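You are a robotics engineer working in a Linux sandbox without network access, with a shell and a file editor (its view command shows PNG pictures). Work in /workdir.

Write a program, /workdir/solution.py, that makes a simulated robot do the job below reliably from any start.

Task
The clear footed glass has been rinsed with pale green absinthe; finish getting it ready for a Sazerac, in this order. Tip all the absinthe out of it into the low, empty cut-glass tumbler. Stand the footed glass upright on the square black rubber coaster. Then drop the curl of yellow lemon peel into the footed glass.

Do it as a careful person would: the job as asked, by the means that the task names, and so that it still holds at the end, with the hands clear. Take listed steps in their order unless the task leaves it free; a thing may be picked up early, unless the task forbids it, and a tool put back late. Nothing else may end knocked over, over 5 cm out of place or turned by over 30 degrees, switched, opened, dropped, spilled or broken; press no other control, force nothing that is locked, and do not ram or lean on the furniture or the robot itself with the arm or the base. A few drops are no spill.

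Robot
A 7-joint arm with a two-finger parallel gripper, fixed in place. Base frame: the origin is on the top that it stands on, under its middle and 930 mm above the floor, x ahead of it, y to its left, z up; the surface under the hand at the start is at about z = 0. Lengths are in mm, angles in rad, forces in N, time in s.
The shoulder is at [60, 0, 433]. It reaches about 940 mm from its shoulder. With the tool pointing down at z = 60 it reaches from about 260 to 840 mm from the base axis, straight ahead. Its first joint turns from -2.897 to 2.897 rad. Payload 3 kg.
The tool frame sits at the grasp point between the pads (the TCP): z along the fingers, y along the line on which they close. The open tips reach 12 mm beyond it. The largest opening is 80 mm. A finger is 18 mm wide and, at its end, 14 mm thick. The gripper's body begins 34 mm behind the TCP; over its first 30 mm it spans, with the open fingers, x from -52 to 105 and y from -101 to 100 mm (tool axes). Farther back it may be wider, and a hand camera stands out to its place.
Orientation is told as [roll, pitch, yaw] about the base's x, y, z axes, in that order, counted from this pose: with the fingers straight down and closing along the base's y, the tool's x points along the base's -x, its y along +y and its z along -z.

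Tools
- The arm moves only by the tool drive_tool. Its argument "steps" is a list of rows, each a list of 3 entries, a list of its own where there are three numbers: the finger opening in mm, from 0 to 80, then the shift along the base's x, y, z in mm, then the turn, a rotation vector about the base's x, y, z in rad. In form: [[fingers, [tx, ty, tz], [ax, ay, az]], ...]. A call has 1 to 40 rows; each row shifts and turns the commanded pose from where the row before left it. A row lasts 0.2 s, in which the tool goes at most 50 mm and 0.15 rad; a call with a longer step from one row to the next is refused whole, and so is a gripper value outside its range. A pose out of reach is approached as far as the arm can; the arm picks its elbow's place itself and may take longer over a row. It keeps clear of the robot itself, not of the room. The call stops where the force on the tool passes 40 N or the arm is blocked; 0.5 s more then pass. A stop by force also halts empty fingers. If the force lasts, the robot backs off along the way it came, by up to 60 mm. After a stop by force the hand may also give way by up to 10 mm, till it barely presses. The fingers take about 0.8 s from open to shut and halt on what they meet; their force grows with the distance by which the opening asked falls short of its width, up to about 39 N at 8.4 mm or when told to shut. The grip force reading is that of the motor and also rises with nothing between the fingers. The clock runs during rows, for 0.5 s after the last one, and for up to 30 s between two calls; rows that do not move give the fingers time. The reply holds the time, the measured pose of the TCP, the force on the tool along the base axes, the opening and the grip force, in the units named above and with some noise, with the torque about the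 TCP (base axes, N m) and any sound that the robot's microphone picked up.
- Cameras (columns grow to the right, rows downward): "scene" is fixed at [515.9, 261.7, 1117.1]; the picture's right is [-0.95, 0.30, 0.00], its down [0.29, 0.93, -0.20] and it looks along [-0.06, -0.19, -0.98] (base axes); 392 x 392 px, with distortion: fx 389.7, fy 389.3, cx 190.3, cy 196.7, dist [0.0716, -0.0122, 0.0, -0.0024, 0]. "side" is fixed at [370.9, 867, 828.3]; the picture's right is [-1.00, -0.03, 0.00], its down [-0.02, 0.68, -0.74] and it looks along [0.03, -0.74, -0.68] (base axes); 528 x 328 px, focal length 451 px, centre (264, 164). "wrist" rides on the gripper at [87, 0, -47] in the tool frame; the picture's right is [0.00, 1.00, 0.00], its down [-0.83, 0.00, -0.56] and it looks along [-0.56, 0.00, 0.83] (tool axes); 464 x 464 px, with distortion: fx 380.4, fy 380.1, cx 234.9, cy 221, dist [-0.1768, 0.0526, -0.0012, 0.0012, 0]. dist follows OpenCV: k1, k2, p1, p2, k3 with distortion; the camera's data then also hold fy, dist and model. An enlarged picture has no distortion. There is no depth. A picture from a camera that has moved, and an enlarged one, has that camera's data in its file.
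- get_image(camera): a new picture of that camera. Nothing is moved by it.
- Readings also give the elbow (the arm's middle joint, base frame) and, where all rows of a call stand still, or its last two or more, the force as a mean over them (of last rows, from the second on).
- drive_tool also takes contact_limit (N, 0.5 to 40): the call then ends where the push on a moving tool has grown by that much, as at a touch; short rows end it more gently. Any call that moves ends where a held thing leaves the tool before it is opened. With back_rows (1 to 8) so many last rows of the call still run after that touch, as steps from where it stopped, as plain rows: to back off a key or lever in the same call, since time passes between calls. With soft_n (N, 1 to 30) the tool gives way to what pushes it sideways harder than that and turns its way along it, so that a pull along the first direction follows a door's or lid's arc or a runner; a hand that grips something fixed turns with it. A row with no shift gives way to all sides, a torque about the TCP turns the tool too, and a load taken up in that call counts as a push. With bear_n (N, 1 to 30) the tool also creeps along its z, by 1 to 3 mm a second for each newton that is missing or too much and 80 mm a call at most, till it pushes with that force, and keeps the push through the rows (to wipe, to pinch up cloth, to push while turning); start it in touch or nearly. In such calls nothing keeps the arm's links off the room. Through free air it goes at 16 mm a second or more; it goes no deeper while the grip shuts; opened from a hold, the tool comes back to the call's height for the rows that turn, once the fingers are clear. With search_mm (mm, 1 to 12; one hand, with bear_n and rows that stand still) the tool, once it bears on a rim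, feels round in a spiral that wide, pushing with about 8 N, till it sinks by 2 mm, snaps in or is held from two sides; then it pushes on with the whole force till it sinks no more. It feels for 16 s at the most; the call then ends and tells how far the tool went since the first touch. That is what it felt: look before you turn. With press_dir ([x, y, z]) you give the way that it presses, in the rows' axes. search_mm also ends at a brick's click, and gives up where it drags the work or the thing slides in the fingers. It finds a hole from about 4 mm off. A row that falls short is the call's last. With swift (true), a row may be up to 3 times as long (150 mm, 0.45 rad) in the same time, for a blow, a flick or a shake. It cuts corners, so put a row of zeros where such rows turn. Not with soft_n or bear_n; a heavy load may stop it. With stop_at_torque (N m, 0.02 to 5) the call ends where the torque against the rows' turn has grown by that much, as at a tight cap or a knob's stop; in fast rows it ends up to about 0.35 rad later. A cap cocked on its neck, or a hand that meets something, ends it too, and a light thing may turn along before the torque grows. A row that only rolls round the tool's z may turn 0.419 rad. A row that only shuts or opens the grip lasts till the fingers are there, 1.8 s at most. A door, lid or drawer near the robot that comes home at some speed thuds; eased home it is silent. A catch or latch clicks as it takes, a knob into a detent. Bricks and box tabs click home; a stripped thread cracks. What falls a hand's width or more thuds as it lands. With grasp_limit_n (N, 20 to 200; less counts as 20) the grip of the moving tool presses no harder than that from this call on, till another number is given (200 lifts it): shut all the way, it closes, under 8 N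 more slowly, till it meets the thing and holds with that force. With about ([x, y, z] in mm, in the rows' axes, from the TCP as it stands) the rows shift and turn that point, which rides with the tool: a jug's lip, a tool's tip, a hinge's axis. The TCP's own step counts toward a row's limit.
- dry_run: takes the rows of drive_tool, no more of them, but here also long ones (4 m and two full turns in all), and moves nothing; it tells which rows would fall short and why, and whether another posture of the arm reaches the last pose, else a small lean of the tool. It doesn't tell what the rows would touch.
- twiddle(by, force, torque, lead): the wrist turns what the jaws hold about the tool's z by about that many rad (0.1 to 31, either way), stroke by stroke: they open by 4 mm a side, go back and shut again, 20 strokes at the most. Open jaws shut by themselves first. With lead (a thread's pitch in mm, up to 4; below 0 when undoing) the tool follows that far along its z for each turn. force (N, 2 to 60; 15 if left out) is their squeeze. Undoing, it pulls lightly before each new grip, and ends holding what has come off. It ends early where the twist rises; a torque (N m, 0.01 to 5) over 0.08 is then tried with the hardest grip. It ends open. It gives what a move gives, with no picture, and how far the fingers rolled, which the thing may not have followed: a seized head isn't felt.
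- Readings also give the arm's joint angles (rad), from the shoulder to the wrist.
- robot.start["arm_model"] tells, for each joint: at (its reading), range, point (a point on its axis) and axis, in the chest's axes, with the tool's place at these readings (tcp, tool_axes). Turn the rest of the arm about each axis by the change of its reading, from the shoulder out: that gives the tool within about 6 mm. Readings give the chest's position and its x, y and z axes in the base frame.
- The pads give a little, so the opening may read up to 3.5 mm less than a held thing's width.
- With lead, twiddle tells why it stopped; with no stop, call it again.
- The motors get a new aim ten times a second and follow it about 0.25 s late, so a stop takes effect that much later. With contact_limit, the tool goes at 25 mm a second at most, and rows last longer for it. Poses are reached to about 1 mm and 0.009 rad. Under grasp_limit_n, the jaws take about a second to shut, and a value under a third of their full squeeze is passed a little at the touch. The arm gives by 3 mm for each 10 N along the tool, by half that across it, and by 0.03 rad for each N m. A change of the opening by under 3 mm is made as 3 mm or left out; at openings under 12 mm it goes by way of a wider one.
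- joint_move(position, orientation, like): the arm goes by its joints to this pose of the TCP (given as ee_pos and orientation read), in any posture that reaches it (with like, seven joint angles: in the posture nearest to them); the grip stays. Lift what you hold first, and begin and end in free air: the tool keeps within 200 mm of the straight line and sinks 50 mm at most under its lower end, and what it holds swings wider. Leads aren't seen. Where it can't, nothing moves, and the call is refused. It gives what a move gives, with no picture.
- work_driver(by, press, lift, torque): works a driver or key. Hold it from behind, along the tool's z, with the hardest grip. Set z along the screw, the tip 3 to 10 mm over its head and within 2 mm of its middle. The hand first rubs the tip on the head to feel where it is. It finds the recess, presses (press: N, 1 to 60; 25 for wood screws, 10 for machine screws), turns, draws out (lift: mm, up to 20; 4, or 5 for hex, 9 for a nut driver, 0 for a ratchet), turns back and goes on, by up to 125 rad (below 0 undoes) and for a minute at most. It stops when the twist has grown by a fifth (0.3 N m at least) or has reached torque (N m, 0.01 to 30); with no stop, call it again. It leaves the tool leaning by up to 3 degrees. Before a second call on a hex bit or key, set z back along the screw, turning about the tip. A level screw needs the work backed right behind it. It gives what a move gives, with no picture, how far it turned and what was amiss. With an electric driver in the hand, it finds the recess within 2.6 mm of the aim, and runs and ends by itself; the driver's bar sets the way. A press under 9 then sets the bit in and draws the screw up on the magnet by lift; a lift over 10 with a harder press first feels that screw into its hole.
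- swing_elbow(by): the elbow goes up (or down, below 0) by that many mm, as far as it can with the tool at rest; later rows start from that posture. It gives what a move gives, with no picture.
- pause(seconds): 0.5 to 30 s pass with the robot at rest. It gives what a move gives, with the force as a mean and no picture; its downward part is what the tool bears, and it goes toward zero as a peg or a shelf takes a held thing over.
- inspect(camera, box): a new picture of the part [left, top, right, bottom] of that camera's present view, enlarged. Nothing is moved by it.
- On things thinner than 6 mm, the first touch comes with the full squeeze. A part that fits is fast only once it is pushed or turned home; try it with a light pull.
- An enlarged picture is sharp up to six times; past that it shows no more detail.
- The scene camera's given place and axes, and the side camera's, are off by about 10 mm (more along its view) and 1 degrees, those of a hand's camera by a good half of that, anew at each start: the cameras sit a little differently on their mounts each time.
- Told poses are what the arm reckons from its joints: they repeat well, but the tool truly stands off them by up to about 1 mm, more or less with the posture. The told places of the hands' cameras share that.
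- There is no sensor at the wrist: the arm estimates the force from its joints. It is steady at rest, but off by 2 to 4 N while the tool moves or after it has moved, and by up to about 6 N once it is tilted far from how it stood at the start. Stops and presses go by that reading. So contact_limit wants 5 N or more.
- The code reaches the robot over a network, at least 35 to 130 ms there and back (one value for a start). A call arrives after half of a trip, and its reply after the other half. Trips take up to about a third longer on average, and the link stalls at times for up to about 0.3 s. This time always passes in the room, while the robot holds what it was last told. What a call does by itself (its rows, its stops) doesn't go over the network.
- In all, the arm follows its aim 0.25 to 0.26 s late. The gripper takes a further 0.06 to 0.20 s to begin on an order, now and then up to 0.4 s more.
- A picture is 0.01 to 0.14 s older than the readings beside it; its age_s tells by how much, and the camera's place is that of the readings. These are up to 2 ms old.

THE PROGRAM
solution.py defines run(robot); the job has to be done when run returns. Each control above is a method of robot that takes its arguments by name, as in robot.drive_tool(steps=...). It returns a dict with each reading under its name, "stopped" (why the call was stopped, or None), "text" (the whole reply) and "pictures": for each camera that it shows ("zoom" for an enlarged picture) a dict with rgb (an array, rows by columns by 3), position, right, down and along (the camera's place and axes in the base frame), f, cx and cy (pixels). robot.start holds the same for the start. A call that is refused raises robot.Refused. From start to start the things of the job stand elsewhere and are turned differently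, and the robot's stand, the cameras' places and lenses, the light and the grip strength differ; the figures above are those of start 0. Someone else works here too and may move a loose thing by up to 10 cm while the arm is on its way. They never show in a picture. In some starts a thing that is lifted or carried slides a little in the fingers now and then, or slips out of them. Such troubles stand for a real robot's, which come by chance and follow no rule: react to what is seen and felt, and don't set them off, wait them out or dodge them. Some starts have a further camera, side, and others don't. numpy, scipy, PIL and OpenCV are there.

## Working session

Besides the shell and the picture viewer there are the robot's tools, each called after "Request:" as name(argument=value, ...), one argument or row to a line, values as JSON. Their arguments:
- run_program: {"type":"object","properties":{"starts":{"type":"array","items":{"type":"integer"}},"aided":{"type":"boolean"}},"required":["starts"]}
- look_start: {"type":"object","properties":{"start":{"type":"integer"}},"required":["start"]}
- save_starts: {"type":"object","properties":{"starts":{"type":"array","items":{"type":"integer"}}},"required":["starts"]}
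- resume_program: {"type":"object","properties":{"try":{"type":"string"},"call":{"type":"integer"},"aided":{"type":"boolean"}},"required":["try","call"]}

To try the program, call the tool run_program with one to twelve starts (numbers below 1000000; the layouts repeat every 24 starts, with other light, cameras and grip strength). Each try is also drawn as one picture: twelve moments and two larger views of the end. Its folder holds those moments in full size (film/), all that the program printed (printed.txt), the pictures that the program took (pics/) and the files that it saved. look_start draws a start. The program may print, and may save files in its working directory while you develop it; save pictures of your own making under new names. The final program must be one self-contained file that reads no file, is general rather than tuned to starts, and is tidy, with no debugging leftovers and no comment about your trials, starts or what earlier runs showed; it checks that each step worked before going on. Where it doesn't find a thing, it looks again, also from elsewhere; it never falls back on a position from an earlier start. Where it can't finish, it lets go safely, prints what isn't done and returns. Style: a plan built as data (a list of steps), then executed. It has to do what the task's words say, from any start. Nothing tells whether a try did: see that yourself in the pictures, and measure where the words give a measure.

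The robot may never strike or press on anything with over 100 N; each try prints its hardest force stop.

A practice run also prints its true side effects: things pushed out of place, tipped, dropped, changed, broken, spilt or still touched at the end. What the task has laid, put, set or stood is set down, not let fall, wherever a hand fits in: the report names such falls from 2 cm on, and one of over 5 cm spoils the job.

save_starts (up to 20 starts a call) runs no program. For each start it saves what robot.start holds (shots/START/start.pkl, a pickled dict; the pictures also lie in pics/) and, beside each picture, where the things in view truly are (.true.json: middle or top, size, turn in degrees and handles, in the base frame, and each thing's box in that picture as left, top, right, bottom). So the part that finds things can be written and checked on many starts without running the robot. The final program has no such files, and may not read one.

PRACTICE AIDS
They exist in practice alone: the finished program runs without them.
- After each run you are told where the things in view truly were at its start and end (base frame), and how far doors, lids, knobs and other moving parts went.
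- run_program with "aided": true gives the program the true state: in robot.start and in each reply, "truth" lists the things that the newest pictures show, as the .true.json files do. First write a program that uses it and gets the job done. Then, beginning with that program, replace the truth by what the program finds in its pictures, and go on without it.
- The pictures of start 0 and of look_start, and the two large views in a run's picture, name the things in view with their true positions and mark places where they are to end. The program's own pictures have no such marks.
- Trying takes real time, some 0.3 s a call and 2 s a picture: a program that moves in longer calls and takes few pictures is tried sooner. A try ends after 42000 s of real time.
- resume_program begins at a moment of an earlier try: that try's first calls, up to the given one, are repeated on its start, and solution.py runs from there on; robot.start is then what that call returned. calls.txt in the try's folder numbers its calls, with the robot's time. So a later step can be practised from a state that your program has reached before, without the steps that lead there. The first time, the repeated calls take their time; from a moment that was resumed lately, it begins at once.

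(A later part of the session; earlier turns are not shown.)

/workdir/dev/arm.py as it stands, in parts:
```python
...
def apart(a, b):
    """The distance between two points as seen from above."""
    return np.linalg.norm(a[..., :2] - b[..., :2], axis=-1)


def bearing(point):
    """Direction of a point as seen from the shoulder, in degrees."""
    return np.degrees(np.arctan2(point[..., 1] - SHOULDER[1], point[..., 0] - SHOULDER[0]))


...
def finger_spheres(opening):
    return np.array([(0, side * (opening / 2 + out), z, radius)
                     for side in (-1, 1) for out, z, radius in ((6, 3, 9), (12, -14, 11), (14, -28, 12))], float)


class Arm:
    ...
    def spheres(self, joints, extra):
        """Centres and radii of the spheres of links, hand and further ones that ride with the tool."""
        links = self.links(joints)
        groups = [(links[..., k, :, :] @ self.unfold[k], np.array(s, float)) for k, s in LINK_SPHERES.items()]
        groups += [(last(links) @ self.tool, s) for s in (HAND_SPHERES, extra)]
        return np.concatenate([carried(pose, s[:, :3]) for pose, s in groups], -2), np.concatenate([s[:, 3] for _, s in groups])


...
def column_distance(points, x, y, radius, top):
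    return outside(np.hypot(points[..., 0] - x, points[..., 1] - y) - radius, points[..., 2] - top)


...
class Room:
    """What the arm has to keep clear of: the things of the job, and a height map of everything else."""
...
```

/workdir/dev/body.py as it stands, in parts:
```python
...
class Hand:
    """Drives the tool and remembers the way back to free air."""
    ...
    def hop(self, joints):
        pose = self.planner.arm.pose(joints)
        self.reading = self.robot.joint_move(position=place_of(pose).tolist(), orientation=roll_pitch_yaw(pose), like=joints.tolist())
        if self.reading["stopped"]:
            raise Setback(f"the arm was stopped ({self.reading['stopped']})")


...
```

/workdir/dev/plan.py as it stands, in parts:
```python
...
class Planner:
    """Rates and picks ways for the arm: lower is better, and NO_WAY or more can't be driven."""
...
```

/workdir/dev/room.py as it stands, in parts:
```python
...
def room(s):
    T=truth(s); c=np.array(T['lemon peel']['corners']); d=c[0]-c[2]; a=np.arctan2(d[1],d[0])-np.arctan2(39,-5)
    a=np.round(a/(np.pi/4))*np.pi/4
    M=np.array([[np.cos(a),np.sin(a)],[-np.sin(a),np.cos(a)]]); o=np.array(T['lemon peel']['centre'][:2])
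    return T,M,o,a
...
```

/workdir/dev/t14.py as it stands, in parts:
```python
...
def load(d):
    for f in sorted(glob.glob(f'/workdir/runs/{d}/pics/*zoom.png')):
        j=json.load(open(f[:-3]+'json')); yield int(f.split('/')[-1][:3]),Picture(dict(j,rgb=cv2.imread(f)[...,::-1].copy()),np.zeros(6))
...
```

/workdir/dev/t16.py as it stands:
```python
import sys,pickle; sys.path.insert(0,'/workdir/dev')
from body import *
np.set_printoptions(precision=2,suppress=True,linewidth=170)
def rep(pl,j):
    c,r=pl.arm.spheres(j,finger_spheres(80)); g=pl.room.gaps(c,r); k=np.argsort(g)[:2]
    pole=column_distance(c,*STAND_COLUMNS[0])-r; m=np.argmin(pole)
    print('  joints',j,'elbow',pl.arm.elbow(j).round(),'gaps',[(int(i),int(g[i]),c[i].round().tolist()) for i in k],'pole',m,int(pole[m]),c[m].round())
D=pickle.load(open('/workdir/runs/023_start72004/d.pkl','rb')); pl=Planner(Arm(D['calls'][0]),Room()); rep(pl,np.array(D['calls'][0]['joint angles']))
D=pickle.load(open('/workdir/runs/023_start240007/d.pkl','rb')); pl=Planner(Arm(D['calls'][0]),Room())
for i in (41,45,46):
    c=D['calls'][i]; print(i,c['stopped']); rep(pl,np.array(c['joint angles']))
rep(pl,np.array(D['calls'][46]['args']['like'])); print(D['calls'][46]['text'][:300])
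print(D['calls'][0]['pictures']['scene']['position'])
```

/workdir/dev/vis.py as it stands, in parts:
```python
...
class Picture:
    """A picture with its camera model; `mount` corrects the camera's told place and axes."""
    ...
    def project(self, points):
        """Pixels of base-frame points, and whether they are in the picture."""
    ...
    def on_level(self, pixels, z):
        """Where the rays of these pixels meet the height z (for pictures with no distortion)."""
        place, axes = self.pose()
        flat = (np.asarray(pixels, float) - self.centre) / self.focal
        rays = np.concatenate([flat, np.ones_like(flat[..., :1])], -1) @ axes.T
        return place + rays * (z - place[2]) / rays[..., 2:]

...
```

View /workdir/pics/m.png

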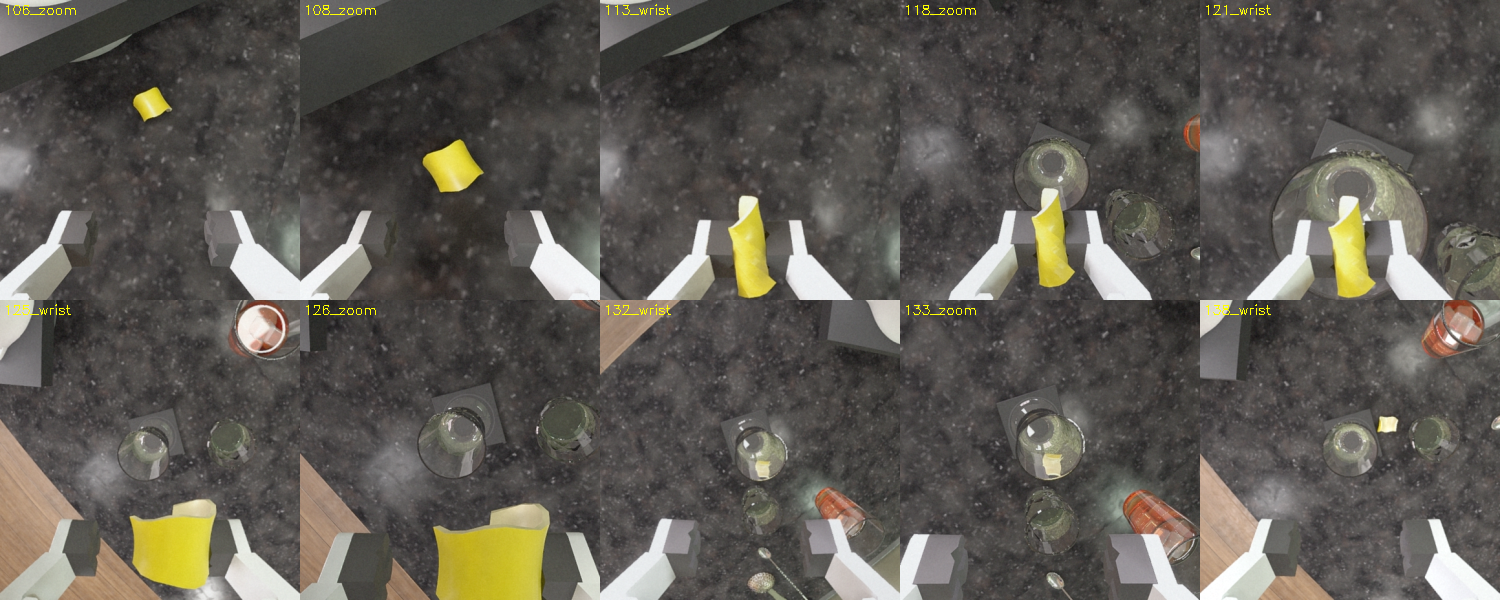

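```bash
cd /workdir/runs/022_start600010/pics; python3 - <<'E'
import cv2,numpy as np
ims=[]
for f in ['113_wrist','121_wrist','125_wrist']:
    im=cv2.imread(f+'.png'); n=im.shape[0]; im=im[int(n*.55):,int(n*.25):int(n*.8)]; im=cv2.resize((255*(im/255)**.75).astype(np.uint8),None,fx=2,fy=2,interpolation=cv2.INTER_CUBIC); ims.append(im)
cv2.imwrite('/workdir/pics/m.png',np.hstack(ims))
E
sed -n '1,4p' ../calls.txt; cat ../calls.txt | sed -n '86,106p'
```

```text
1 0.1 s get_image
2 0.1 s inspect
3 0.2 s inspect
4 0.3 s inspect
86 126.0 s joint_move
87 127.4 s joint_move
88 128.9 s joint_move
89 128.9 s inspect
90 133.8 s drive_tool
91 133.8 s inspect
92 136.5 s drive_tool
93 137.8 s drive_tool
94 142.0 s drive_tool
95 142.1 s get_image
96 144.1 s joint_move
97 146.1 s joint_move
98 147.6 s joint_move
99 147.7 s inspect
100 152.5 s drive_tool
101 152.6 s get_image
102 153.8 s drive_tool
103 157.2 s drive_tool
104 159.3 s joint_move
105 159.4 s get_image
106 159.5 s inspect
```

View /workdir/pics/m.png

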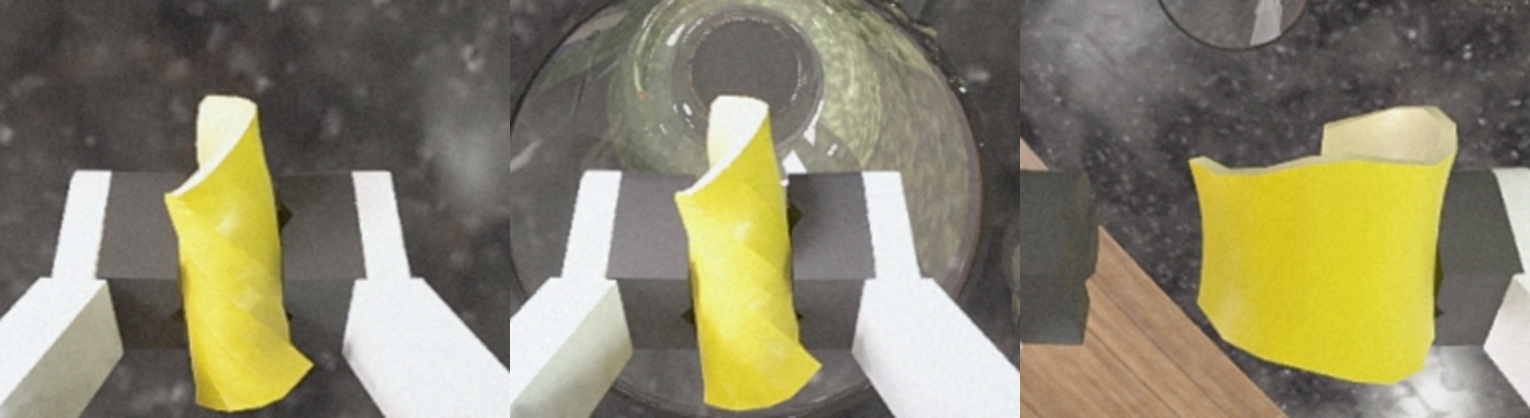

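```bash
cd /workdir && cat > solution.py <<'E'
import numpy as np
def run(robot):
    def rep(t,r):
        r2=robot.get_image(camera='wrist')
        print(t,r['ee_pos'],r['orientation'],r['grip_width'],r['stopped'],[(x['name'][:6],np.round(x['centre']).tolist()) for x in r2.get('truth',[]) if x['name'] in('lemon peel','footed glass')])
    Z=[0,0,0]
    rep('start',robot.start)
    rep('pause',robot.pause(seconds=2))
    rep('roll',robot.drive_tool(steps=[[44,Z,[0,0,.15]],[44,Z,[0,0,-.15]],[44,Z,[0,0,-.15]],[44,Z,[0,0,.15]]]))
    rep('jerk',robot.drive_tool(steps=[[44,[0,0,30],Z],[44,[0,0,-20],Z],[44,[0,0,20],Z],[44,[0,0,-20],Z],[44,Z,Z]]))
    rep('shut',robot.drive_tool(steps=[[20,Z,Z]]))
    rep('open',robot.drive_tool(steps=[[60,Z,Z]]))
    rep('pause',robot.pause(seconds=2))
E
```

```text
(no output)
```

Request:
resume_program(
  try="022_start600010",
  call=102,
  aided=true,
)

```text
start 600010: the program ran to its end; ended at 165 s after 13 calls; force stops 0; side effects: none; picture: runs/024_start600010/film.png
truly, at the start (base frame, mm): footed glass middle [260.0, -372.0, 58.0], turned -50.0 degrees; cut-glass tumbler middle [449.0, -186.0, 42.0], turned 141.0 degrees; rubber coaster middle [324.0, -211.0, 2.0], turned -158.0 degrees; lemon peel middle [191.0, 22.0, 13.0]
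truly, at the end (base frame, mm): footed glass middle [322.0, -211.0, 62.0], turned -13.0 degrees; cut-glass tumbler middle [449.0, -186.0, 42.0], turned 141.0 degrees; rubber coaster middle [324.0, -211.0, 2.0], turned -158.0 degrees; lemon peel middle [315.0, -222.0, 58.0]; ice cube middle [448.0, -41.0, 91.0], turned -110.0 degrees; ice cube middle [456.0, -22.0, 105.0], turned -7.0 degrees; ice cube middle [476.0, -28.0, 90.0], turned -18.0 degrees; mixing glass middle [456.0, -20.0, 75.0], turned -45.0 degrees; top left bar cupboard drawer middle [121.0, -21.0, -153.0], slid to 0.0 (shut 0.0, open 455.0); julep strainer middle [724.0, -116.0, 11.0], turned -49.0 degrees; bar spoon middle [674.0, -83.0, 8.0], turned -140.0 degrees
truly, parts that move: atomiser button slides from 0 (shut) to 4 (open) mm: -0 at the start, -0 to -0 on the way, -0 at the end; top left bar cupboard drawer slides from 0 (shut) to 455 (open) mm: 0 at the start, 0 to 0 on the way, 0 at the end; gift box lid turns from 0 (shut) to 170 (open) degrees: -0 at the start, -0 to -0 on the way, -0 at the end; second left bar cupboard drawer slides from 0 (shut) to 455 (open) mm: 0 at the start, 0 to 0 on the way, 0 at the end
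start [322.4, -211.5, 138.8] [0.0, 0.525, -0.791] 44.1 None [('footed', [322.0, -211.0, 62.0]), ('lemon ', [326.0, -198.0, 146.0])]
pause [322.4, -211.5, 138.8] [0.0, 0.525, -0.791] 44.1 None [('footed', [322.0, -211.0, 62.0]), ('lemon ', [326.0, -198.0, 146.0])]
roll [322.8, -211.4, 138.6] [-0.002, 0.525, -0.793] 44.1 None [('footed', [322.0, -211.0, 62.0]), ('lemon ', [326.0, -198.0, 146.0])]
jerk [323.1, -211.1, 148.8] [-0.002, 0.526, -0.794] 44.1 None [('footed', [322.0, -211.0, 62.0]), ('lemon ', [326.0, -196.0, 155.0])]
shut [323.1, -211.2, 148.8] [-0.002, 0.526, -0.794] 20.1 None [('footed', [322.0, -211.0, 62.0]), ('lemon ', [318.0, -203.0, 156.0])]
open [323.1, -211.2, 148.8] [-0.002, 0.526, -0.794] 60.0 None [('footed', [322.0, -211.0, 62.0]), ('lemon ', [315.0, -222.0, 58.0])]
pause [323.1, -211.2, 148.8] [-0.002, 0.526, -0.794] 60.0 None [('footed', [322.0, -211.0, 62.0]), ('lemon ', [315.0, -222.0, 58.0])]
```

```bash
cd /workdir; python3 dev/t16.py; sed -n 1,40p runs/023_start240007/log.txt | cut -c1-200; ls runs/023_start240007/film | head -20; python3 - <<'E'
import cv2,numpy as np,glob
ims=[]
for f in ['runs/023_start240007/pics/000_scene.png','runs/023_start240007/pics/000_side.png','runs/023_start72004/pics/000_scene.png','runs/023_start72004/pics/000_side.png']:
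    im=cv2.imread('/workdir/'+f)
    if im is None: continue
    k=440/im.shape[0]; ims.append(cv2.resize((255*(im/255)**.75).astype(np.uint8),None,fx=k,fy=k,interpolation=cv2.INTER_CUBIC))
cv2.imwrite('/workdir/pics/m.png',np.hstack(ims))
E
```

```text
  joints [ 1.17 -0.55  0.92  2.38  0.47  1.16  1.81] elbow [-48. -86. 729.] gaps [(5, -24, [-185.0, 103.0, 714.0]), (6, 7, [-227.0, 140.0, 694.0])] pole 5 -12 [-185.  103.  714.]
41 None
  joints [ 1.71 -0.23  0.07  2.47  0.28  1.14  0.59] elbow [ 53.   8. 759.] gaps [(62, 55, [-21.0, 363.0, 364.0]), (65, 58, [-99.0, 411.0, 367.0])] pole 5 57 [-36. 215. 708.]
45 None
  joints [ 1.8  -0.28 -0.07  2.29 -0.11  1.03 -0.44] elbow [ 68.  -8. 759.] gaps [(6, 128, [-57.0, 236.0, 720.0]), (5, 141, [-17.0, 198.0, 744.0])] pole 6 64 [-57. 236. 720.]
46 the arm was blocked (forearm on something outside); the commanded pose is now the measured one
  joints [ 1.94 -0.19 -0.05  2.42 -0.27  1.12 -0.59] elbow [ 57.  21. 759.] gaps [(6, 51, [-93.0, 222.0, 652.0]), (65, 58, [-56.0, 372.0, 367.0])] pole 6 25 [-93. 222. 652.]
  joints [ 1.91 -0.18 -0.01  2.42 -0.27  1.13 -0.6 ] elbow [ 52.  23. 759.] gaps [(6, 38, [-101.0, 221.0, 649.0]), (65, 54, [-61.0, 367.0, 363.0])] pole 6 19 [-101.  221.  649.]
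time: 37.9
ee_pos: [-34.1, 412.2, 372.6]
orientation: [-0.049, 0.298, 2.616]
contact_force: [1.2, 0.8, 1.0]
moment: [-0.12, 0.1, -0.13]
grip_width: 80.0
finger_force: 0.0
joint angles: [1.941, -0.192, -0.054, 2.421, -0.272, 1.122, -0.592]
elbow: [57.0, 21.0, 759.1]
the forearm leant on something, up
[ 438.7  319.4 1053.8]
0 start  0.0 [521.0, 103.0, 375.0] 80.0 0.0 [0.0, 0.0, 0.0]   G=[261, 309, 58, 0] T=[638, 37, 42, 0] C=[425, 257, 2, 0] P=[169, 200, 13, 0]
SEEN footed glass [262.76 299.35] 0.0
SEEN mixing glass [434.35 424.4 ] 0.0
SEEN tumbler [-46.02 432.08] 0.0
SEEN coaster [429.26 247.1 ] 0.0
SEEN lemon peel [170.62 185.42] -40.874775
18 joint_move survey/look_at 8.2 [554.0, 46.0, 421.0] 80.0 0.0 [2.0, 0.5, 0.9]  
19 joint_move survey/look_at 9.5 [512.0, 184.0, 482.0] 80.0 0.0 [2.3, -1.2, 0.2]  
20 joint_move survey/look_at 10.6 [381.0, 245.0, 368.0] 80.0 0.1 [-1.6, -1.2, 1.6]   M=[431, 431, 75, 0]
23 joint_move survey/look_at 12.7 [352.0, 339.0, 538.0] 80.0 0.0 [1.2, -0.4, -0.4]  
24 joint_move survey/look_at 14.0 [510.0, 344.0, 549.0] 80.0 0.1 [1.6, -0.2, 1.1]  
25 joint_move survey/look_at 15.4 [425.0, 378.0, 367.0] 80.0 0.0 [0.3, 0.1, 1.0]  
28 joint_move survey/look_at 17.5 [367.0, 358.0, 510.0] 80.0 0.1 [0.7, 1.5, 1.0]  
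29 joint_move survey/look_at 19.1 [313.0, 369.0, 487.0] 80.0 0.1 [2.5, 0.3, -0.2]  
30 joint_move survey/look_at 20.3 [234.0, 299.0, 364.0] 80.0 0.0 [0.0, -0.5, 1.6]  
33 joint_move survey/look_at 22.0 [322.0, 277.0, 394.0] 80.0 0.0 [-1.3, 1.5, 1.2]  
34 joint_move survey/look_at 23.4 [318.0, 294.0, 416.0] 80.0 0.0 [0.2, -0.9, 0.1]  
35 joint_move survey/look_at 24.8 [315.0, 310.0, 442.0] 80.0 0.1 [1.3, -0.2, 2.1]  
36 joint_move survey/look_at 25.8 [246.0, 267.0, 356.0] 80.0 0.1 [-0.6, 1.2, 1.4]  
39 joint_move survey/look_at 27.8 [282.0, 386.0, 489.0] 80.0 0.0 [-0.2, 0.0, 0.5]  
40 joint_move survey/look_at 29.9 [-37.0, 407.0, 437.0] 80.0 0.1 [1.4, 0.3, 2.4]  
41 joint_move survey/look_at 31.1 [-60.0, 387.0, 368.0] 80.0 0.1 [-0.8, 0.6, 1.5]  
SEEN coaster [424.74 256.66] 0.0
SEEN mixing glass [430.76 428.48] 0.0
SEEN footed glass [260.13 309.03] 0.0
SEEN lemon peel [169.04 198.45] -38.328484
SEEN tumbler [-75.44 439.79] 0.0
44 joint_move search/look_at 34.7 [35.0, 448.0, 406.0] 80.0 0.1 [0.2, 0.1, 1.0]  
45 joint_move search/look_at 36.5 [-4.0, 478.0, 474.0] 80.0 0.0 [1.5, 0.0, 2.2]  
46 joint_move search/look_at 37.9 [-34.0, 412.0, 373.0] 80.0 0.0 [1.2, 0.8, 1.0] the arm was blocked (forearm on something outside); the commanded pose 
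64 joint_move search/look_at 44.7 [150.0, 439.0, 503.0] 80.0 0.0 [-0.1, 0.5, -0.3]  
65 joint_move search/look_at 46.3 [361.0, 410.0, 516.0] 80.0 0.0 [2.1, -0.3, -0.2]  
66 joint_move search/look_at 48.0 [557.0, 278.0, 521.0] 80.0 0.1 [1.0, 0.2, 1.6]  
67 joint_move search/look_at 50.4 [599.0, 8.0, 368.0] 80.0 0.1 [-1.4, 0.4, 1.0]  
SEEN tumbler [638.25  36.49] 0.0
70 joint_move search/look_at 53.1 [588.0, 28.0, 519.0] 80.0 0.1 [-0.4, -0.2, -0.7]  
71 joint_move search/look_at 54.7 [649.0, 61.0, 510.0] 80.0 0.1 [0.2, 0.6, 0.0]  
72 joint_move search/look_at 56.0 [597.0, 58.0, 368.0] 80.0 0.1 [1.6, -0.4, 2.5]  
SEEN tumbler [639.49  36.16] 0.0
SEEN mixing glass [430.76 428.89] 0.0
00_0s.png
01_14s.png
02_25s.png
03_38s.png
04_56s.png
05_63s.png
06_83s.png
07_104s.png
08_129s.png
09_152s.png
10_171s.png
11_195s.png
```

View /workdir/pics/m.png

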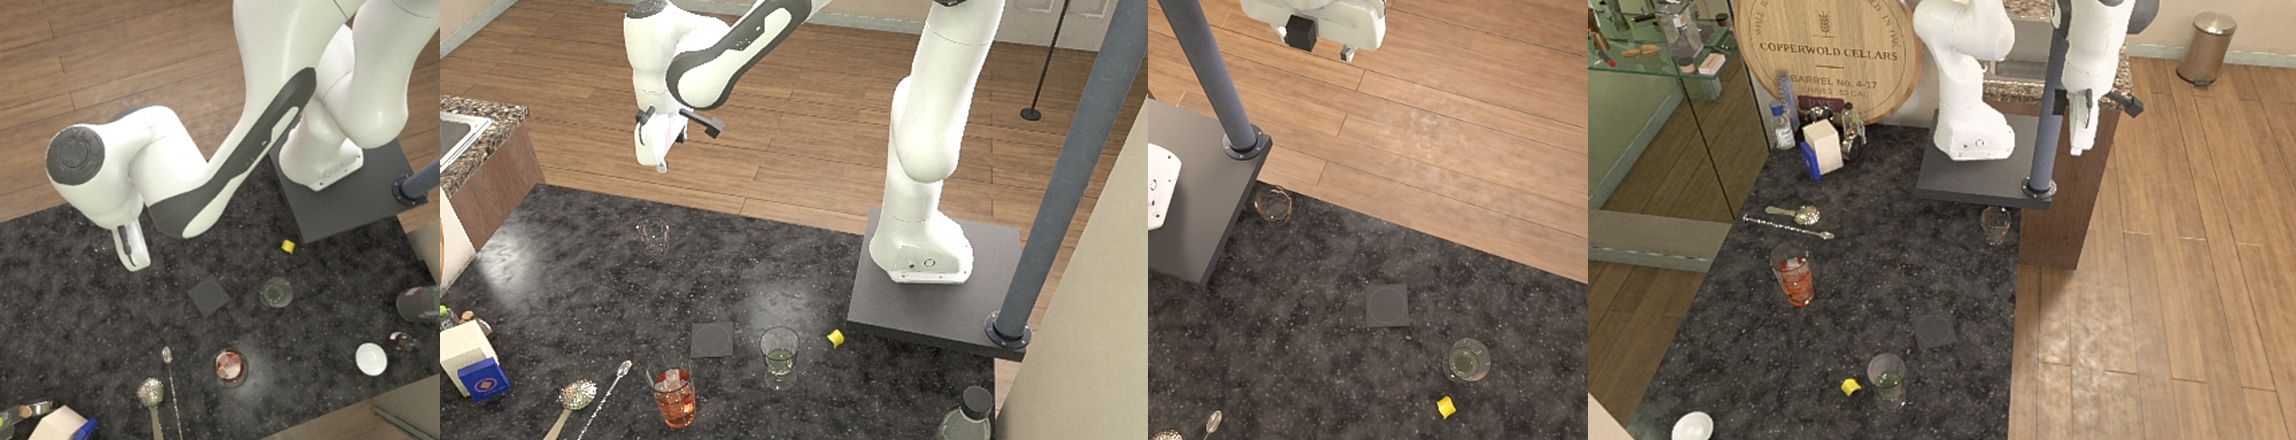

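```bash
cd /workdir && python3 - <<'E'
import sys,pickle; sys.path.insert(0,'/workdir/dev')
from body import *
np.set_printoptions(precision=1,suppress=True,linewidth=170)
D=pickle.load(open('/workdir/runs/023_start240007/d.pkl','rb'))
P=Picture(D['calls'][0]['pictures']['side'],np.zeros(6))
print(P.told_place)
im=cv2.resize(P.rgb,None,fx=2.5,fy=2.5,interpolation=cv2.INTER_CUBIC)
for z in range(0,900,50):
    for dx in (-30,30):
        u=P.project(np.array([-165.+dx,168,z]))[0]; cv2.circle(im,tuple(int(v*2.5) for v in u),2,(255,0,0),-1)
for px in ((414,327),(430,280),(470,180),(527,45)):
    print(px,[P.on_level(np.array(px),z).round().tolist() for z in (0,150,300,500)])
a=im[:,-620:]
b=cv2.imread('/workdir/runs/023_start240007/film/03_38s.png')[...,::-1]; k=a.shape[0]/b.shape[0]; b=cv2.resize(b,None,fx=k,fy=k)
cv2.imwrite('/workdir/pics/m.png',np.hstack([a,b])[...,::-1])
E
```

```text
[  84.6  950.1 1080.3]
(414, 327) [[-157.0, 344.0, 0.0], [-124.0, 428.0, 150.0], [-90.0, 512.0, 300.0], [-45.0, 624.0, 500.0]]
(430, 280) [[-200.0, 195.0, 0.0], [-160.0, 300.0, 150.0], [-121.0, 405.0, 300.0], [-68.0, 545.0, 500.0]]
(470, 180) [[-338.0, -229.0, 0.0], [-279.0, -65.0, 150.0], [-221.0, 99.0, 300.0], [-142.0, 317.0, 500.0]]
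(527, 45) [[-679.0, -1233.0, 0.0], [-573.0, -930.0, 150.0], [-467.0, -627.0, 300.0], [-325.0, -222.0, 500.0]]
```

View /workdir/pics/m.png

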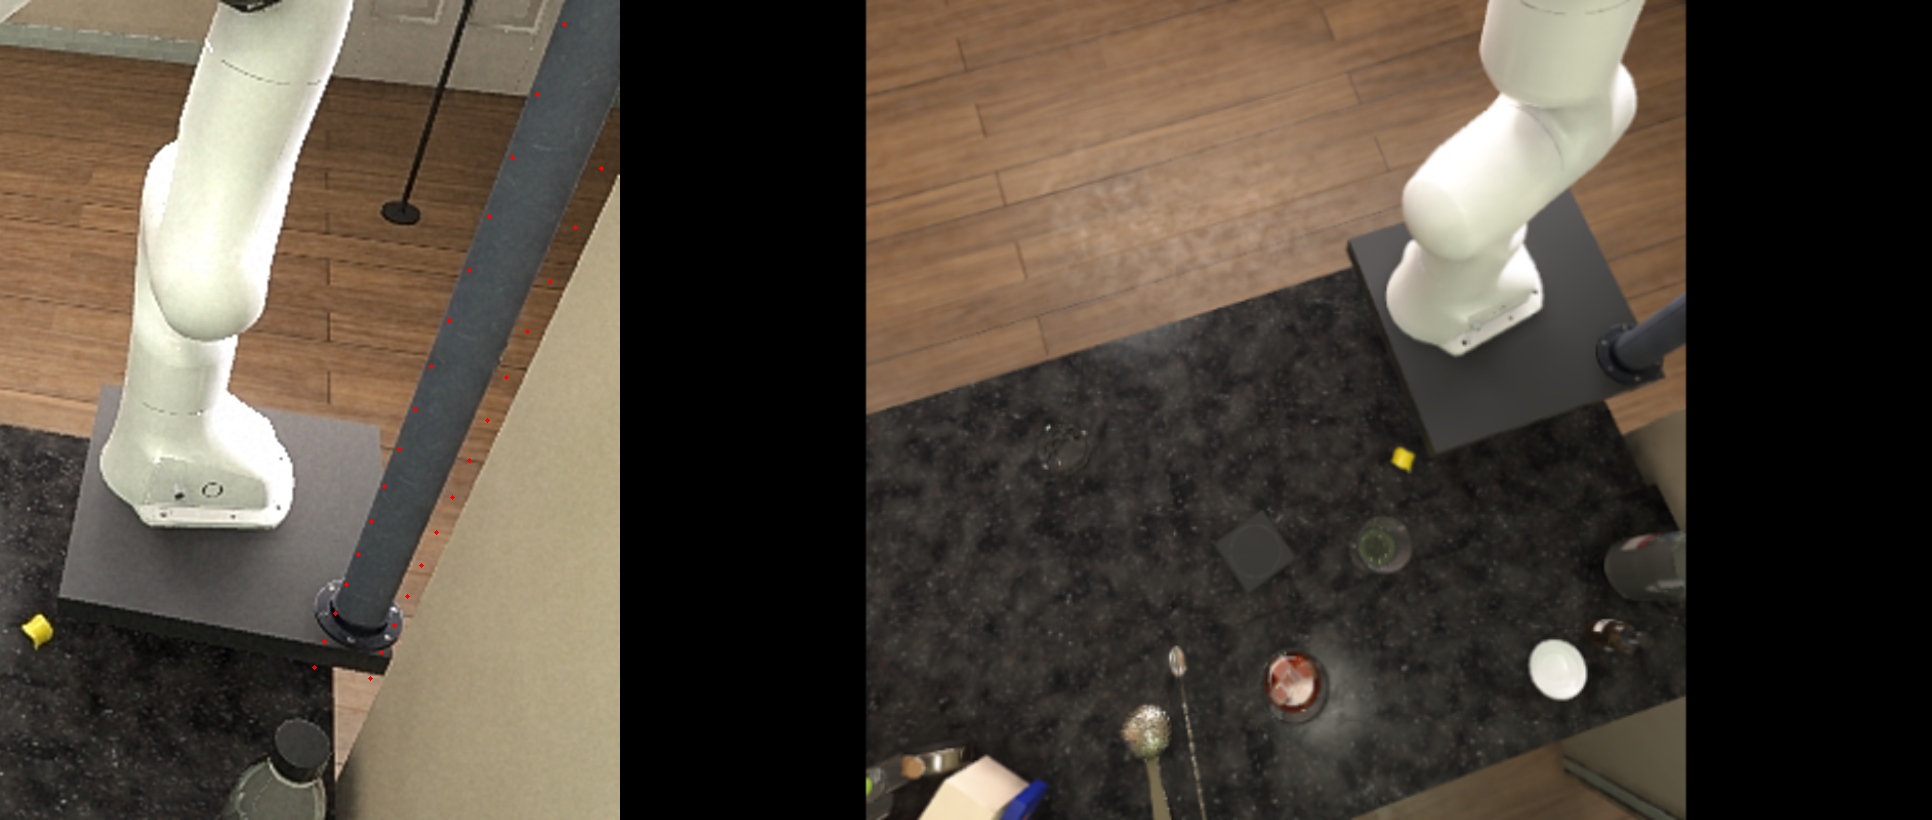

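```bash
cd /workdir && cat > solution.py <<'E'
import sys; sys.path.insert(0,'/workdir/dev')
from body import *
np.set_printoptions(precision=2,suppress=True,linewidth=170)
def run(robot):
    pl=Planner(Arm(robot.start),Room()); h=Hand(robot,pl)
    def rep():
        c,r=pl.arm.spheres(h.joints,finger_spheres(80)); pole=column_distance(c,*STAND_COLUMNS[0])-r; m=np.argmin(pole)
        print(h.reading['ee_pos'],h.joints,'pole',m,int(pole[m]),c[m].round(),h.reading.get('contact_force'),h.reading.get('stopped'))
    rep(); c,r=pl.arm.spheres(h.joints,finger_spheres(80)); print(np.c_[c,r][:16].round().tolist())
    for k in range(8):
        h.reading=robot.drive_tool(steps=[[80,[4,0,0],[0,0,0]]]*6,contact_limit=10); rep()
        if h.reading['stopped']: print(h.reading['text'][-300:]); break
E
```

```text
(no output)
```

Request:
run_program(
  starts=[72004],
)

```text
start 72004: the program ran to its end; ended at 14 s after 8 calls; force stops 0; side effects: none; picture: runs/025_start72004/film.png
truly, at the start (base frame, mm): footed glass middle [117.0, 736.0, 58.0], turned 112.0 degrees; cut-glass tumbler middle [-63.0, 274.0, 42.0], turned 52.0 degrees; rubber coaster middle [51.0, 564.0, 2.0], turned -68.0 degrees; lemon peel middle [200.0, 731.0, 13.0]
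truly, at the end (base frame, mm): footed glass middle [117.0, 736.0, 58.0], turned 112.0 degrees; cut-glass tumbler middle [-63.0, 274.0, 42.0], turned 52.0 degrees; rubber coaster middle [51.0, 564.0, 2.0], turned -68.0 degrees; lemon peel middle [200.0, 731.0, 13.0]
[-196.7, 360.2, 434.5] [ 1.17 -0.55  0.92  2.38  0.47  1.16  1.81] pole 5 -12 [-185.  103.  714.] [0.0, 0.0, 0.0] None
[[13.0, -110.0, 630.0, 62.0], [-84.0, -106.0, 710.0, 62.0], [-10.0, -71.0, 747.0, 62.0], [-114.0, 26.0, 754.0, 62.0], [-127.0, 79.0, 730.0, 60.0], [-185.0, 103.0, 714.0, 50.0], [-227.0, 140.0, 694.0, 34.0], [-244.0, 178.0, 676.0, 36.0], [-251.0, 214.0, 660.0, 42.0], [-229.0, 262.0, 641.0, 55.0], [-255.0, 255.0, 641.0, 52.0], [-171.0, 276.0, 641.0, 52.0], [-186.0, 319.0, 642.0, 52.0], [-197.0, 360.0, 664.0, 50.0], [-197.0, 360.0, 627.0, 50.0], [-197.0, 360.0, 597.0, 48.0]]
[-173.1, 359.8, 434.3] [ 1.18 -0.58  0.87  2.42  0.47  1.16  1.76] pole 5 -13 [-174.  102.  713.] [2.1, 0.4, -0.6] None
[-149.3, 360.4, 434.7] [ 1.07 -0.67  0.91  2.45  0.55  1.21  1.64] pole 5 -10 [-181.  101.  705.] [1.1, 1.0, 0.1] None
[-124.8, 360.3, 434.7] [ 0.97 -0.78  0.93  2.47  0.63  1.27  1.52] pole 5 -10 [-188.  103.  695.] [-1.7, 1.2, 0.3] None
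[-100.9, 359.9, 434.8] [ 0.87 -0.88  0.95  2.49  0.7   1.33  1.4 ] pole 5 -14 [-194.  109.  685.] [0.2, 1.0, 1.7] None
[-77.2, 360.3, 434.3] [ 0.73 -1.02  0.99  2.5   0.8   1.43  1.26] pole 5 -18 [-207.  123.  666.] [2.1, -0.9, 0.2] None
[-52.9, 360.2, 435.0] [ 0.48 -1.31  1.02  2.49  0.98  1.67  1.03] pole 5 -11 [-233.  157.  623.] [1.5, -1.9, 0.9] None
[-48.9, 360.0, 434.7] [ 0.48 -1.31  1.02  2.49  0.97  1.67  1.02] pole 5 -13 [-231.  157.  624.] [0.5, -0.8, 0.3] None
[-49.0, 360.0, 434.7] [ 0.48 -1.31  1.02  2.49  0.97  1.67  1.02] pole 5 -13 [-231.  157.  624.] [0.5, -0.9, 0.3] None
```

```bash
cd /workdir; cat > solution.py <<'E'
import sys; sys.path.insert(0,'/workdir/dev')
from body import *
np.set_printoptions(precision=2,suppress=True,linewidth=170)
def run(robot):
    pl=Planner(Arm(robot.start),Room()); h=Hand(robot,pl)
    print(pl.arm.low,pl.arm.high)
    for g in ([1.5,-.2,0,2.2,0,1.4,0],[1.0,-.2,0,2.2,0,1.4,0],[1.5,-.2,0,1.2,0,1.4,0]):
        try: h.hop(np.array(g)); print('ok',h.reading['time'],h.joints,h.reading['text'][-200:])
        except (Setback,robot.Refused) as e: print('refused',e)
E
cat dev/room.py; python3 - <<'E'
import sys,pickle; sys.path.insert(0,'/workdir/dev')
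from body import *
D=pickle.load(open('/workdir/runs/023_start240007/d.pkl','rb')); pl=Planner(Arm(D['calls'][0]),Room())
for j in (D['calls'][41]['joint angles'],D['calls'][46]['joint angles'],D['calls'][46]['args']['like']):
    c,r=pl.arm.spheres(np.array(j),finger_spheres(80)); k=np.argsort(c[:,0]-r)[:4]; print([(int(i),c[i].round().tolist(),int(c[i,0]-r[i])) for i in k])
E
```

```text
import sys; sys.path.insert(0,'/workdir/dev')
from hx import *; import json,glob
def truth(s):
    T={}
    for f in glob.glob(f'/workdir/shots/{s}/pics/*.true.json'):
        for t in json.load(open(f))['things']:
            T.setdefault(t['name'],dict(t,boxes={}))
            if 'box' in t: T[t['name']]['boxes'][f.split('_')[-1].split('.')[0]]=t['box']
    return T
def room(s):
    T=truth(s); c=np.array(T['lemon peel']['corners']); d=c[0]-c[2]; a=np.arctan2(d[1],d[0])-np.arctan2(39,-5)
    a=np.round(a/(np.pi/4))*np.pi/4
    M=np.array([[np.cos(a),np.sin(a)],[-np.sin(a),np.cos(a)]]); o=np.array(T['lemon peel']['centre'][:2])
    return T,M,o,a
if __name__=='__main__':
    al={}
    for s in range(24):
        T,M,o,a=room(s); f=lambda p:np.round(M@(np.array(p[:2])-o)).astype(int)
        print(s,'yaw',int(np.degrees(-a))%360,'base',f([0,0]),*[(k[:6],f(T[k]['centre']).tolist(),'scene' in T[k]['boxes']) for k in('footed glass','cut-glass tumbler','rubber coaster','lemon peel','mixing glass') if k in T])
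        for k,t in T.items(): al.setdefault(k,[]).append((f(t['centre']),t.get('size'),t.get('foot_top_z')))
    for k,v in al.items():
        P=np.array([x[0] for x in v]); print(k,len(v),P.min(0),P.max(0),v[0][1:],)
[(10, [-94.0, 353.0, 603.0], -145), (37, [-130.0, 438.0, 419.0], -142), (43, [-113.0, 448.0, 443.0], -136), (8, [-93.0, 318.0, 632.0], -135)]
[(10, [-126.0, 320.0, 573.0], -178), (8, [-120.0, 283.0, 599.0], -162), (9, [-103.0, 332.0, 578.0], -157), (13, [-98.0, 437.0, 591.0], -147)]
[(10, [-134.0, 317.0, 568.0], -186), (8, [-128.0, 281.0, 595.0], -169), (9, [-111.0, 330.0, 574.0], -166), (13, [-108.0, 435.0, 585.0], -158)]
```

Request:
run_program(
  starts=[72004],
)

```text
start 72004: the program ran to its end; ended at 0 s after 3 calls; force stops 0; side effects: none; picture: runs/026_start72004/film.png
truly, at the start (base frame, mm): footed glass middle [117.0, 736.0, 58.0], turned 112.0 degrees; cut-glass tumbler middle [-63.0, 274.0, 42.0], turned 52.0 degrees; rubber coaster middle [51.0, 564.0, 2.0], turned -68.0 degrees; lemon peel middle [200.0, 731.0, 13.0]
truly, at the end (base frame, mm): footed glass middle [117.0, 736.0, 58.0], turned 112.0 degrees; cut-glass tumbler middle [-63.0, 274.0, 42.0], turned 52.0 degrees; rubber coaster middle [51.0, 564.0, 2.0], turned -68.0 degrees; lemon peel middle [200.0, 731.0, 13.0]
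[-2.86 -1.73 -2.86  0.1  -2.86 -0.58 -3.65] [2.86 1.73 2.86 3.04 2.86 3.12 2.08]
refused it found no way there; nothing moved
refused it found no way there; nothing moved
refused it found no way there; nothing moved
```

```bash
cd /workdir; python3 dev/room.py | cut -c1-230; ls shots | tr '\n' ' '
```

```text
0 yaw 0 base [-169 -200] ('footed', [171, -68], True) ('cut-gl', [584, -41], True) ('rubber', [207, 113], True) ('lemon ', [0, 0], True)
1 yaw 135 base [581 -50] ('footed', [87, 12], True) ('cut-gl', [218, -236], True) ('rubber', [117, 204], True) ('lemon ', [0, 0], True)
2 yaw 90 base [ 731 -200] ('footed', [67, -121], True) ('cut-gl', [465, 0], True) ('rubber', [78, 319], True) ('lemon ', [0, 0], True) ('mixing', [218, 281], True)
3 yaw 135 base [681 -50] ('footed', [23, -161], True) ('cut-gl', [310, -178], True) ('rubber', [136, -194], True) ('lemon ', [0, 0], True)
4 yaw 90 base [ 731 -200] ('footed', [-5, -83], True) ('cut-gl', [457, -263], True) ('rubber', [167, -149], True) ('lemon ', [0, 0], True)
5 yaw 225 base [ 730 -200] ('footed', [8, -107], True) ('cut-gl', [444, -88], True) ('rubber', [219, -76], True) ('lemon ', [0, 0], True)
6 yaw 45 base [-169 -200] ('footed', [113, -76], True) ('cut-gl', [351, 21], True) ('rubber', [257, 169], True) ('lemon ', [0, 0], True)
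7 yaw 0 base [-169 -200] ('footed', [92, 109], True) ('cut-gl', [469, -163], True) ('rubber', [256, 57], True) ('lemon ', [0, 0], True) ('mixing', [262, 231], True)
8 yaw 135 base [ 730 -200] ('footed', [59, -180], True) ('cut-gl', [387, -93], True) ('rubber', [537, 18], True) ('lemon ', [0, 0], True)
9 yaw 225 base [231 300] ('footed', [113, -222], True) ('cut-gl', [445, -79], True) ('rubber', [386, -257], True) ('lemon ', [0, 0], True) ('mixing', [218, 41], True)
10 yaw 45 base [-120 -151] ('footed', [327, -230], True) ('cut-gl', [330, 35], True) ('rubber', [259, -71], True) ('lemon ', [0, 0], True) ('mixing', [217, 158], True)
11 yaw 45 base [-120 -151] ('footed', [351, -188], True) ('cut-gl', [590, 62], True) ('rubber', [222, -13], True) ('lemon ', [0, 0], True)
12 yaw 0 base [-169 -200] ('footed', [367, -65], True) ('cut-gl', [564, -16], True) ('rubber', [309, -243], True) ('lemon ', [0, 0], True)
13 yaw 135 base [681 -50] ('footed', [54, -211], True) ('cut-gl', [207, -179], True) ('rubber', [355, -96], True) ('lemon ', [0, 0], True) ('mixing', [218, 180], True)
14 yaw 0 base [-169 -200] ('footed', [250, -190], True) ('cut-gl', [434, -170], True) ('rubber', [214, 184], True) ('lemon ', [0, 0], True)
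15 yaw 45 base [-169 -151] ('footed', [145, -16], True) ('cut-gl', [458, -236], True) ('rubber', [117, 190], True) ('lemon ', [0, 0], True)
16 yaw 45 base [-169 -200] ('footed', [165, -166], True) ('cut-gl', [431, -142], True) ('rubber', [52, 115], True) ('lemon ', [0, 0], True) ('mixing', [218, 191], True)
17 yaw 45 base [-120 -151] ('footed', [266, -105], True) ('cut-gl', [559, -40], True) ('rubber', [293, 64], True) ('lemon ', [0, 0], True)
18 yaw 0 base [-219 -200] ('footed', [255, -28], True) ('cut-gl', [337, -159], True) ('rubber', [130, 120], True) ('lemon ', [0, 0], True)
19 yaw 0 base [-169 -200] ('footed', [209, -25], True) ('cut-gl', [362, -110], True) ('rubber', [104, 144], True) ('lemon ', [0, 0], True) ('mixing', [218, 274], True)
20 yaw 45 base [-120 -200] ('footed', [253, -290], True) ('cut-gl', [375, -177], True) ('rubber', [396, 21], True) ('lemon ', [0, 0], True)
21 yaw 0 base [-169 -200] ('footed', [253, -97], True) ('cut-gl', [613, -23], True) ('rubber', [421, -84], True) ('lemon ', [0, 0], True) ('mixing', [305, 231], True)
22 yaw 0 base [-219 -200] ('footed', [179, -246], True) ('cut-gl', [374, 24], True) ('rubber', [106, -93], True) ('lemon ', [0, 0], True) ('mixing', [218, 98], False)
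23 yaw 135 base [681 -50] ('footed', [-58, -187], True) ('cut-gl', [311, -157], True) ('rubber', [100, -175], True) ('lemon ', [0, 0], True) ('mixing', [218, 100], True)
footed glass 24 [ -58 -290] [367 109] ([77.0, 75.0, 116.0], [0.0, 116.0])
cut-glass tumbler 24 [ 207 -263] [613  62] ([74.0, 73.0, 83.0], [0.0, 83.0])
rubber coaster 24 [  52 -257] [537 319] ([88.0, 88.0, 4.0], [0.0, 4.0])
lemon peel 24 [0 0] [0 0] (None, None)
ice cube 12 [218  40] [326 280] ([24.0, 24.0, 24.0], [85.0, 125.0])
mixing glass 10 [217  41] [305 281] ([86.0, 84.0, 149.0], [0.0, 149.0])
bar spoon 3 [416 267] [417 268] ([245.0, 26.0, 26.0], [-11.0, 28.0])
gift box lid 1 [683 242] [683 242] (None, None)
julep strainer 2 [475 279] [475 279] ([74.0, 155.0, 22.0], [0.0, 22.0])
soda water bottle 1 [-242  249] [-242  249] ([84.0, 80.0, 279.0], [0.0, 279.0])
absinthe atomiser 1 [-169  317] [-169  317] ([39.0, 39.0, 105.0], [0.0, 105.0])
small white dish 1 [-90 339] [-90 339] ([76.0, 74.0, 19.0], [0.0, 19.0])
soda bottle cap 1 [-286  292] [-286  292] ([42.0, 42.0, 25.0], [258.0, 283.0])
0 1 10 11 12 13 14 15 16 17 18 19 2 20 21 22 23 3 4 5 6 7 8 9 
```

```bash
cd /workdir && cat > dev/t17.py <<'E'
"""Per layout: bearings of the things from the overview's middle, and how near the arm came to the counter's ends (room frame)."""
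import sys,pickle,glob; sys.path.insert(0,'/workdir/dev')
from room import room
from body import *
out={}
for f in sorted(glob.glob('/workdir/runs/'+sys.argv[1]+'/d.pkl')):
    s=int(f.split('start')[1].split('/')[0]); T,M,o,a=room(s%24); D=pickle.load(open(f,'rb')); C=D['calls']; arm=Arm(C[0])
    P=Picture(C[0]['pictures']['scene'],np.zeros(6)); mid=P.on_level(P.centre,0)[:2]
    J=[(c['joint angles'],(c['who'] or ['start'])[0]) for c in C if 'joint angles' in c]
    c,r=arm.spheres(np.array([j for j,_ in J]),finger_spheres(80)); q=(c[...,:2]-o)@M.T
    lo=np.where(q[...,1]+r>60,q[...,0]-r,999).min(1); hi=np.where(q[...,1]+r>60,q[...,0]+r,-999).max(1)
    b=[int((bearing(np.array(T[k]['centre']))-bearing(mid)+180)%360-180) for k in('footed glass','cut-glass tumbler','rubber coaster','lemon peel')]
    out.setdefault(s%24,[]).append(f"{s}: mid {bearing(mid):.0f} r{apart(mid,SHOULDER):.0f} {b} lo {lo.min():.0f} {J[lo.argmin()][1][:6]} hi {hi.max():.0f} {J[hi.argmax()][1][:6]}")
for k in sorted(out): print(k,' | '.join(out[k][-2:]))
E
python3 dev/t17.py '0[12]*'
```

```text
0 0: mid 6 r388 [19, 6, 38, 55] lo -136 survey hi 447 survey | 24: mid 27 r333 [-1, -14, 17, 34] lo -198 drop_p hi 379 survey
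1 1: mid 76 r270 [-33, 4, -57, -31] lo -80 find_l hi 689 survey | 1009: mid 66 r315 [-23, 14, -47, -22] lo -137 check_ hi 699 survey
2 2: mid 55 r448 [33, 7, 0, 24] lo 109 take_g hi 663 survey | 2: mid 55 r448 [33, 7, 0, 24] lo -106 drop_p hi 692 tip_gl
3 1011: mid 44 r421 [15, 28, 21, 0] lo 10 survey hi 762 survey | 1011: mid 44 r421 [15, 28, 21, 0] lo -88 take_p hi 790 survey
4 4: mid 111 r360 [-25, 2, -20, -32] lo 128 survey hi 669 tip_gl | 72004: mid 110 r503 [-23, 4, -18, -30] lo 999 start hi -999 start
5 5: mid -46 r522 [-9, -31, -18, -18] lo -73 take_p hi 366 survey
6 6: mid -33 r267 [6, 8, 28, 39] lo -267 set_gl hi 387 survey | 1014: mid -23 r294 [-3, -1, 18, 28] lo -158 survey hi 428 take_g
7 7: mid -1 r281 [57, 4, 35, 61] lo -195 take_p hi 444 take_g | 240007: mid 9 r293 [48, -5, 26, 52] lo -347 map_ro hi 576 tip_gl
8 8: mid 31 r328 [15, 1, -35, 1] lo 117 take_g hi 606 survey | 8: mid 31 r328 [15, 1, -35, 1] lo -87 take_p hi 606 survey
9 9: mid 74 r224 [-37, 8, -8, -65] lo -60 take_g hi 528 survey | 9: mid 74 r224 [-37, 8, -8, -65] lo -85 take_p hi 528 survey
10 10: mid -32 r344 [-29, 6, -6, 41] lo -63 survey hi 587 take_g | 10: mid -32 r344 [-29, 6, -6, 41] lo -161 take_p hi 580 take_g
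11 35: mid -43 r357 [-12, 12, 15, 52] lo -95 survey hi 623 tip_gl | 35: mid -43 r357 [-12, 12, 15, 52] lo -96 survey hi 620 tip_gl
12 12: mid 26 r368 [-9, -10, -31, 35] lo -200 take_p hi 420 drop_p
13 13: mid 40 r327 [24, 26, 22, 4] lo -88 take_p hi 795 start
14 38: mid 12 r281 [-10, -8, 38, 49] lo -241 take_p hi 421 recove | 38: mid 12 r281 [-10, -8, 38, 49] lo -174 take_p hi 411 stand_
15 15: mid -47 r402 [20, -10, 52, 42] lo -121 check_ hi 326 stand_
16 16: mid -33 r394 [-14, -10, 44, 38] lo -136 drop_p hi 347 survey | 40: mid -32 r301 [-15, -11, 43, 37] lo -179 check_ hi 335 survey
17 17: mid -62 r341 [17, 23, 42, 71] lo -157 take_p hi 539 take_g
18 18: mid 24 r339 [-1, -19, 23, 27] lo -178 stand_ hi 370 tip_gl | 18: mid 24 r339 [-1, -19, 23, 27] lo -261 drop_p hi 389 tip_gl
19 43: mid 19 r284 [10, -7, 39, 42] lo -146 take_p hi 412 survey | 43: mid 19 r284 [10, -7, 39, 42] lo -161 recove hi 486 recove
20 20: mid -60 r261 [-7, 12, 35, 78] lo -241 take_p hi 508 stand_ | 44: mid -39 r358 [-27, -8, 14, 57] lo -70 take_p hi 532 check_
21 21: mid 30 r561 [-14, -16, -18, 31] lo -156 take_p hi 667 tip_gl | 45: mid 8 r364 [7, 5, 4, 53] lo -203 take_p hi 670 tip_gl
22 22: mid 23 r285 [-30, 0, -1, 28] lo -247 drop_p hi 379 survey | 46: mid 20 r303 [-27, 3, 2, 31] lo -248 drop_p hi 405 survey
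23 23: mid 58 r426 [1, 11, 4, -13] lo -85 take_p hi 787 survey | 23: mid 58 r426 [1, 11, 4, -13] lo -86 take_p hi 787 survey
```

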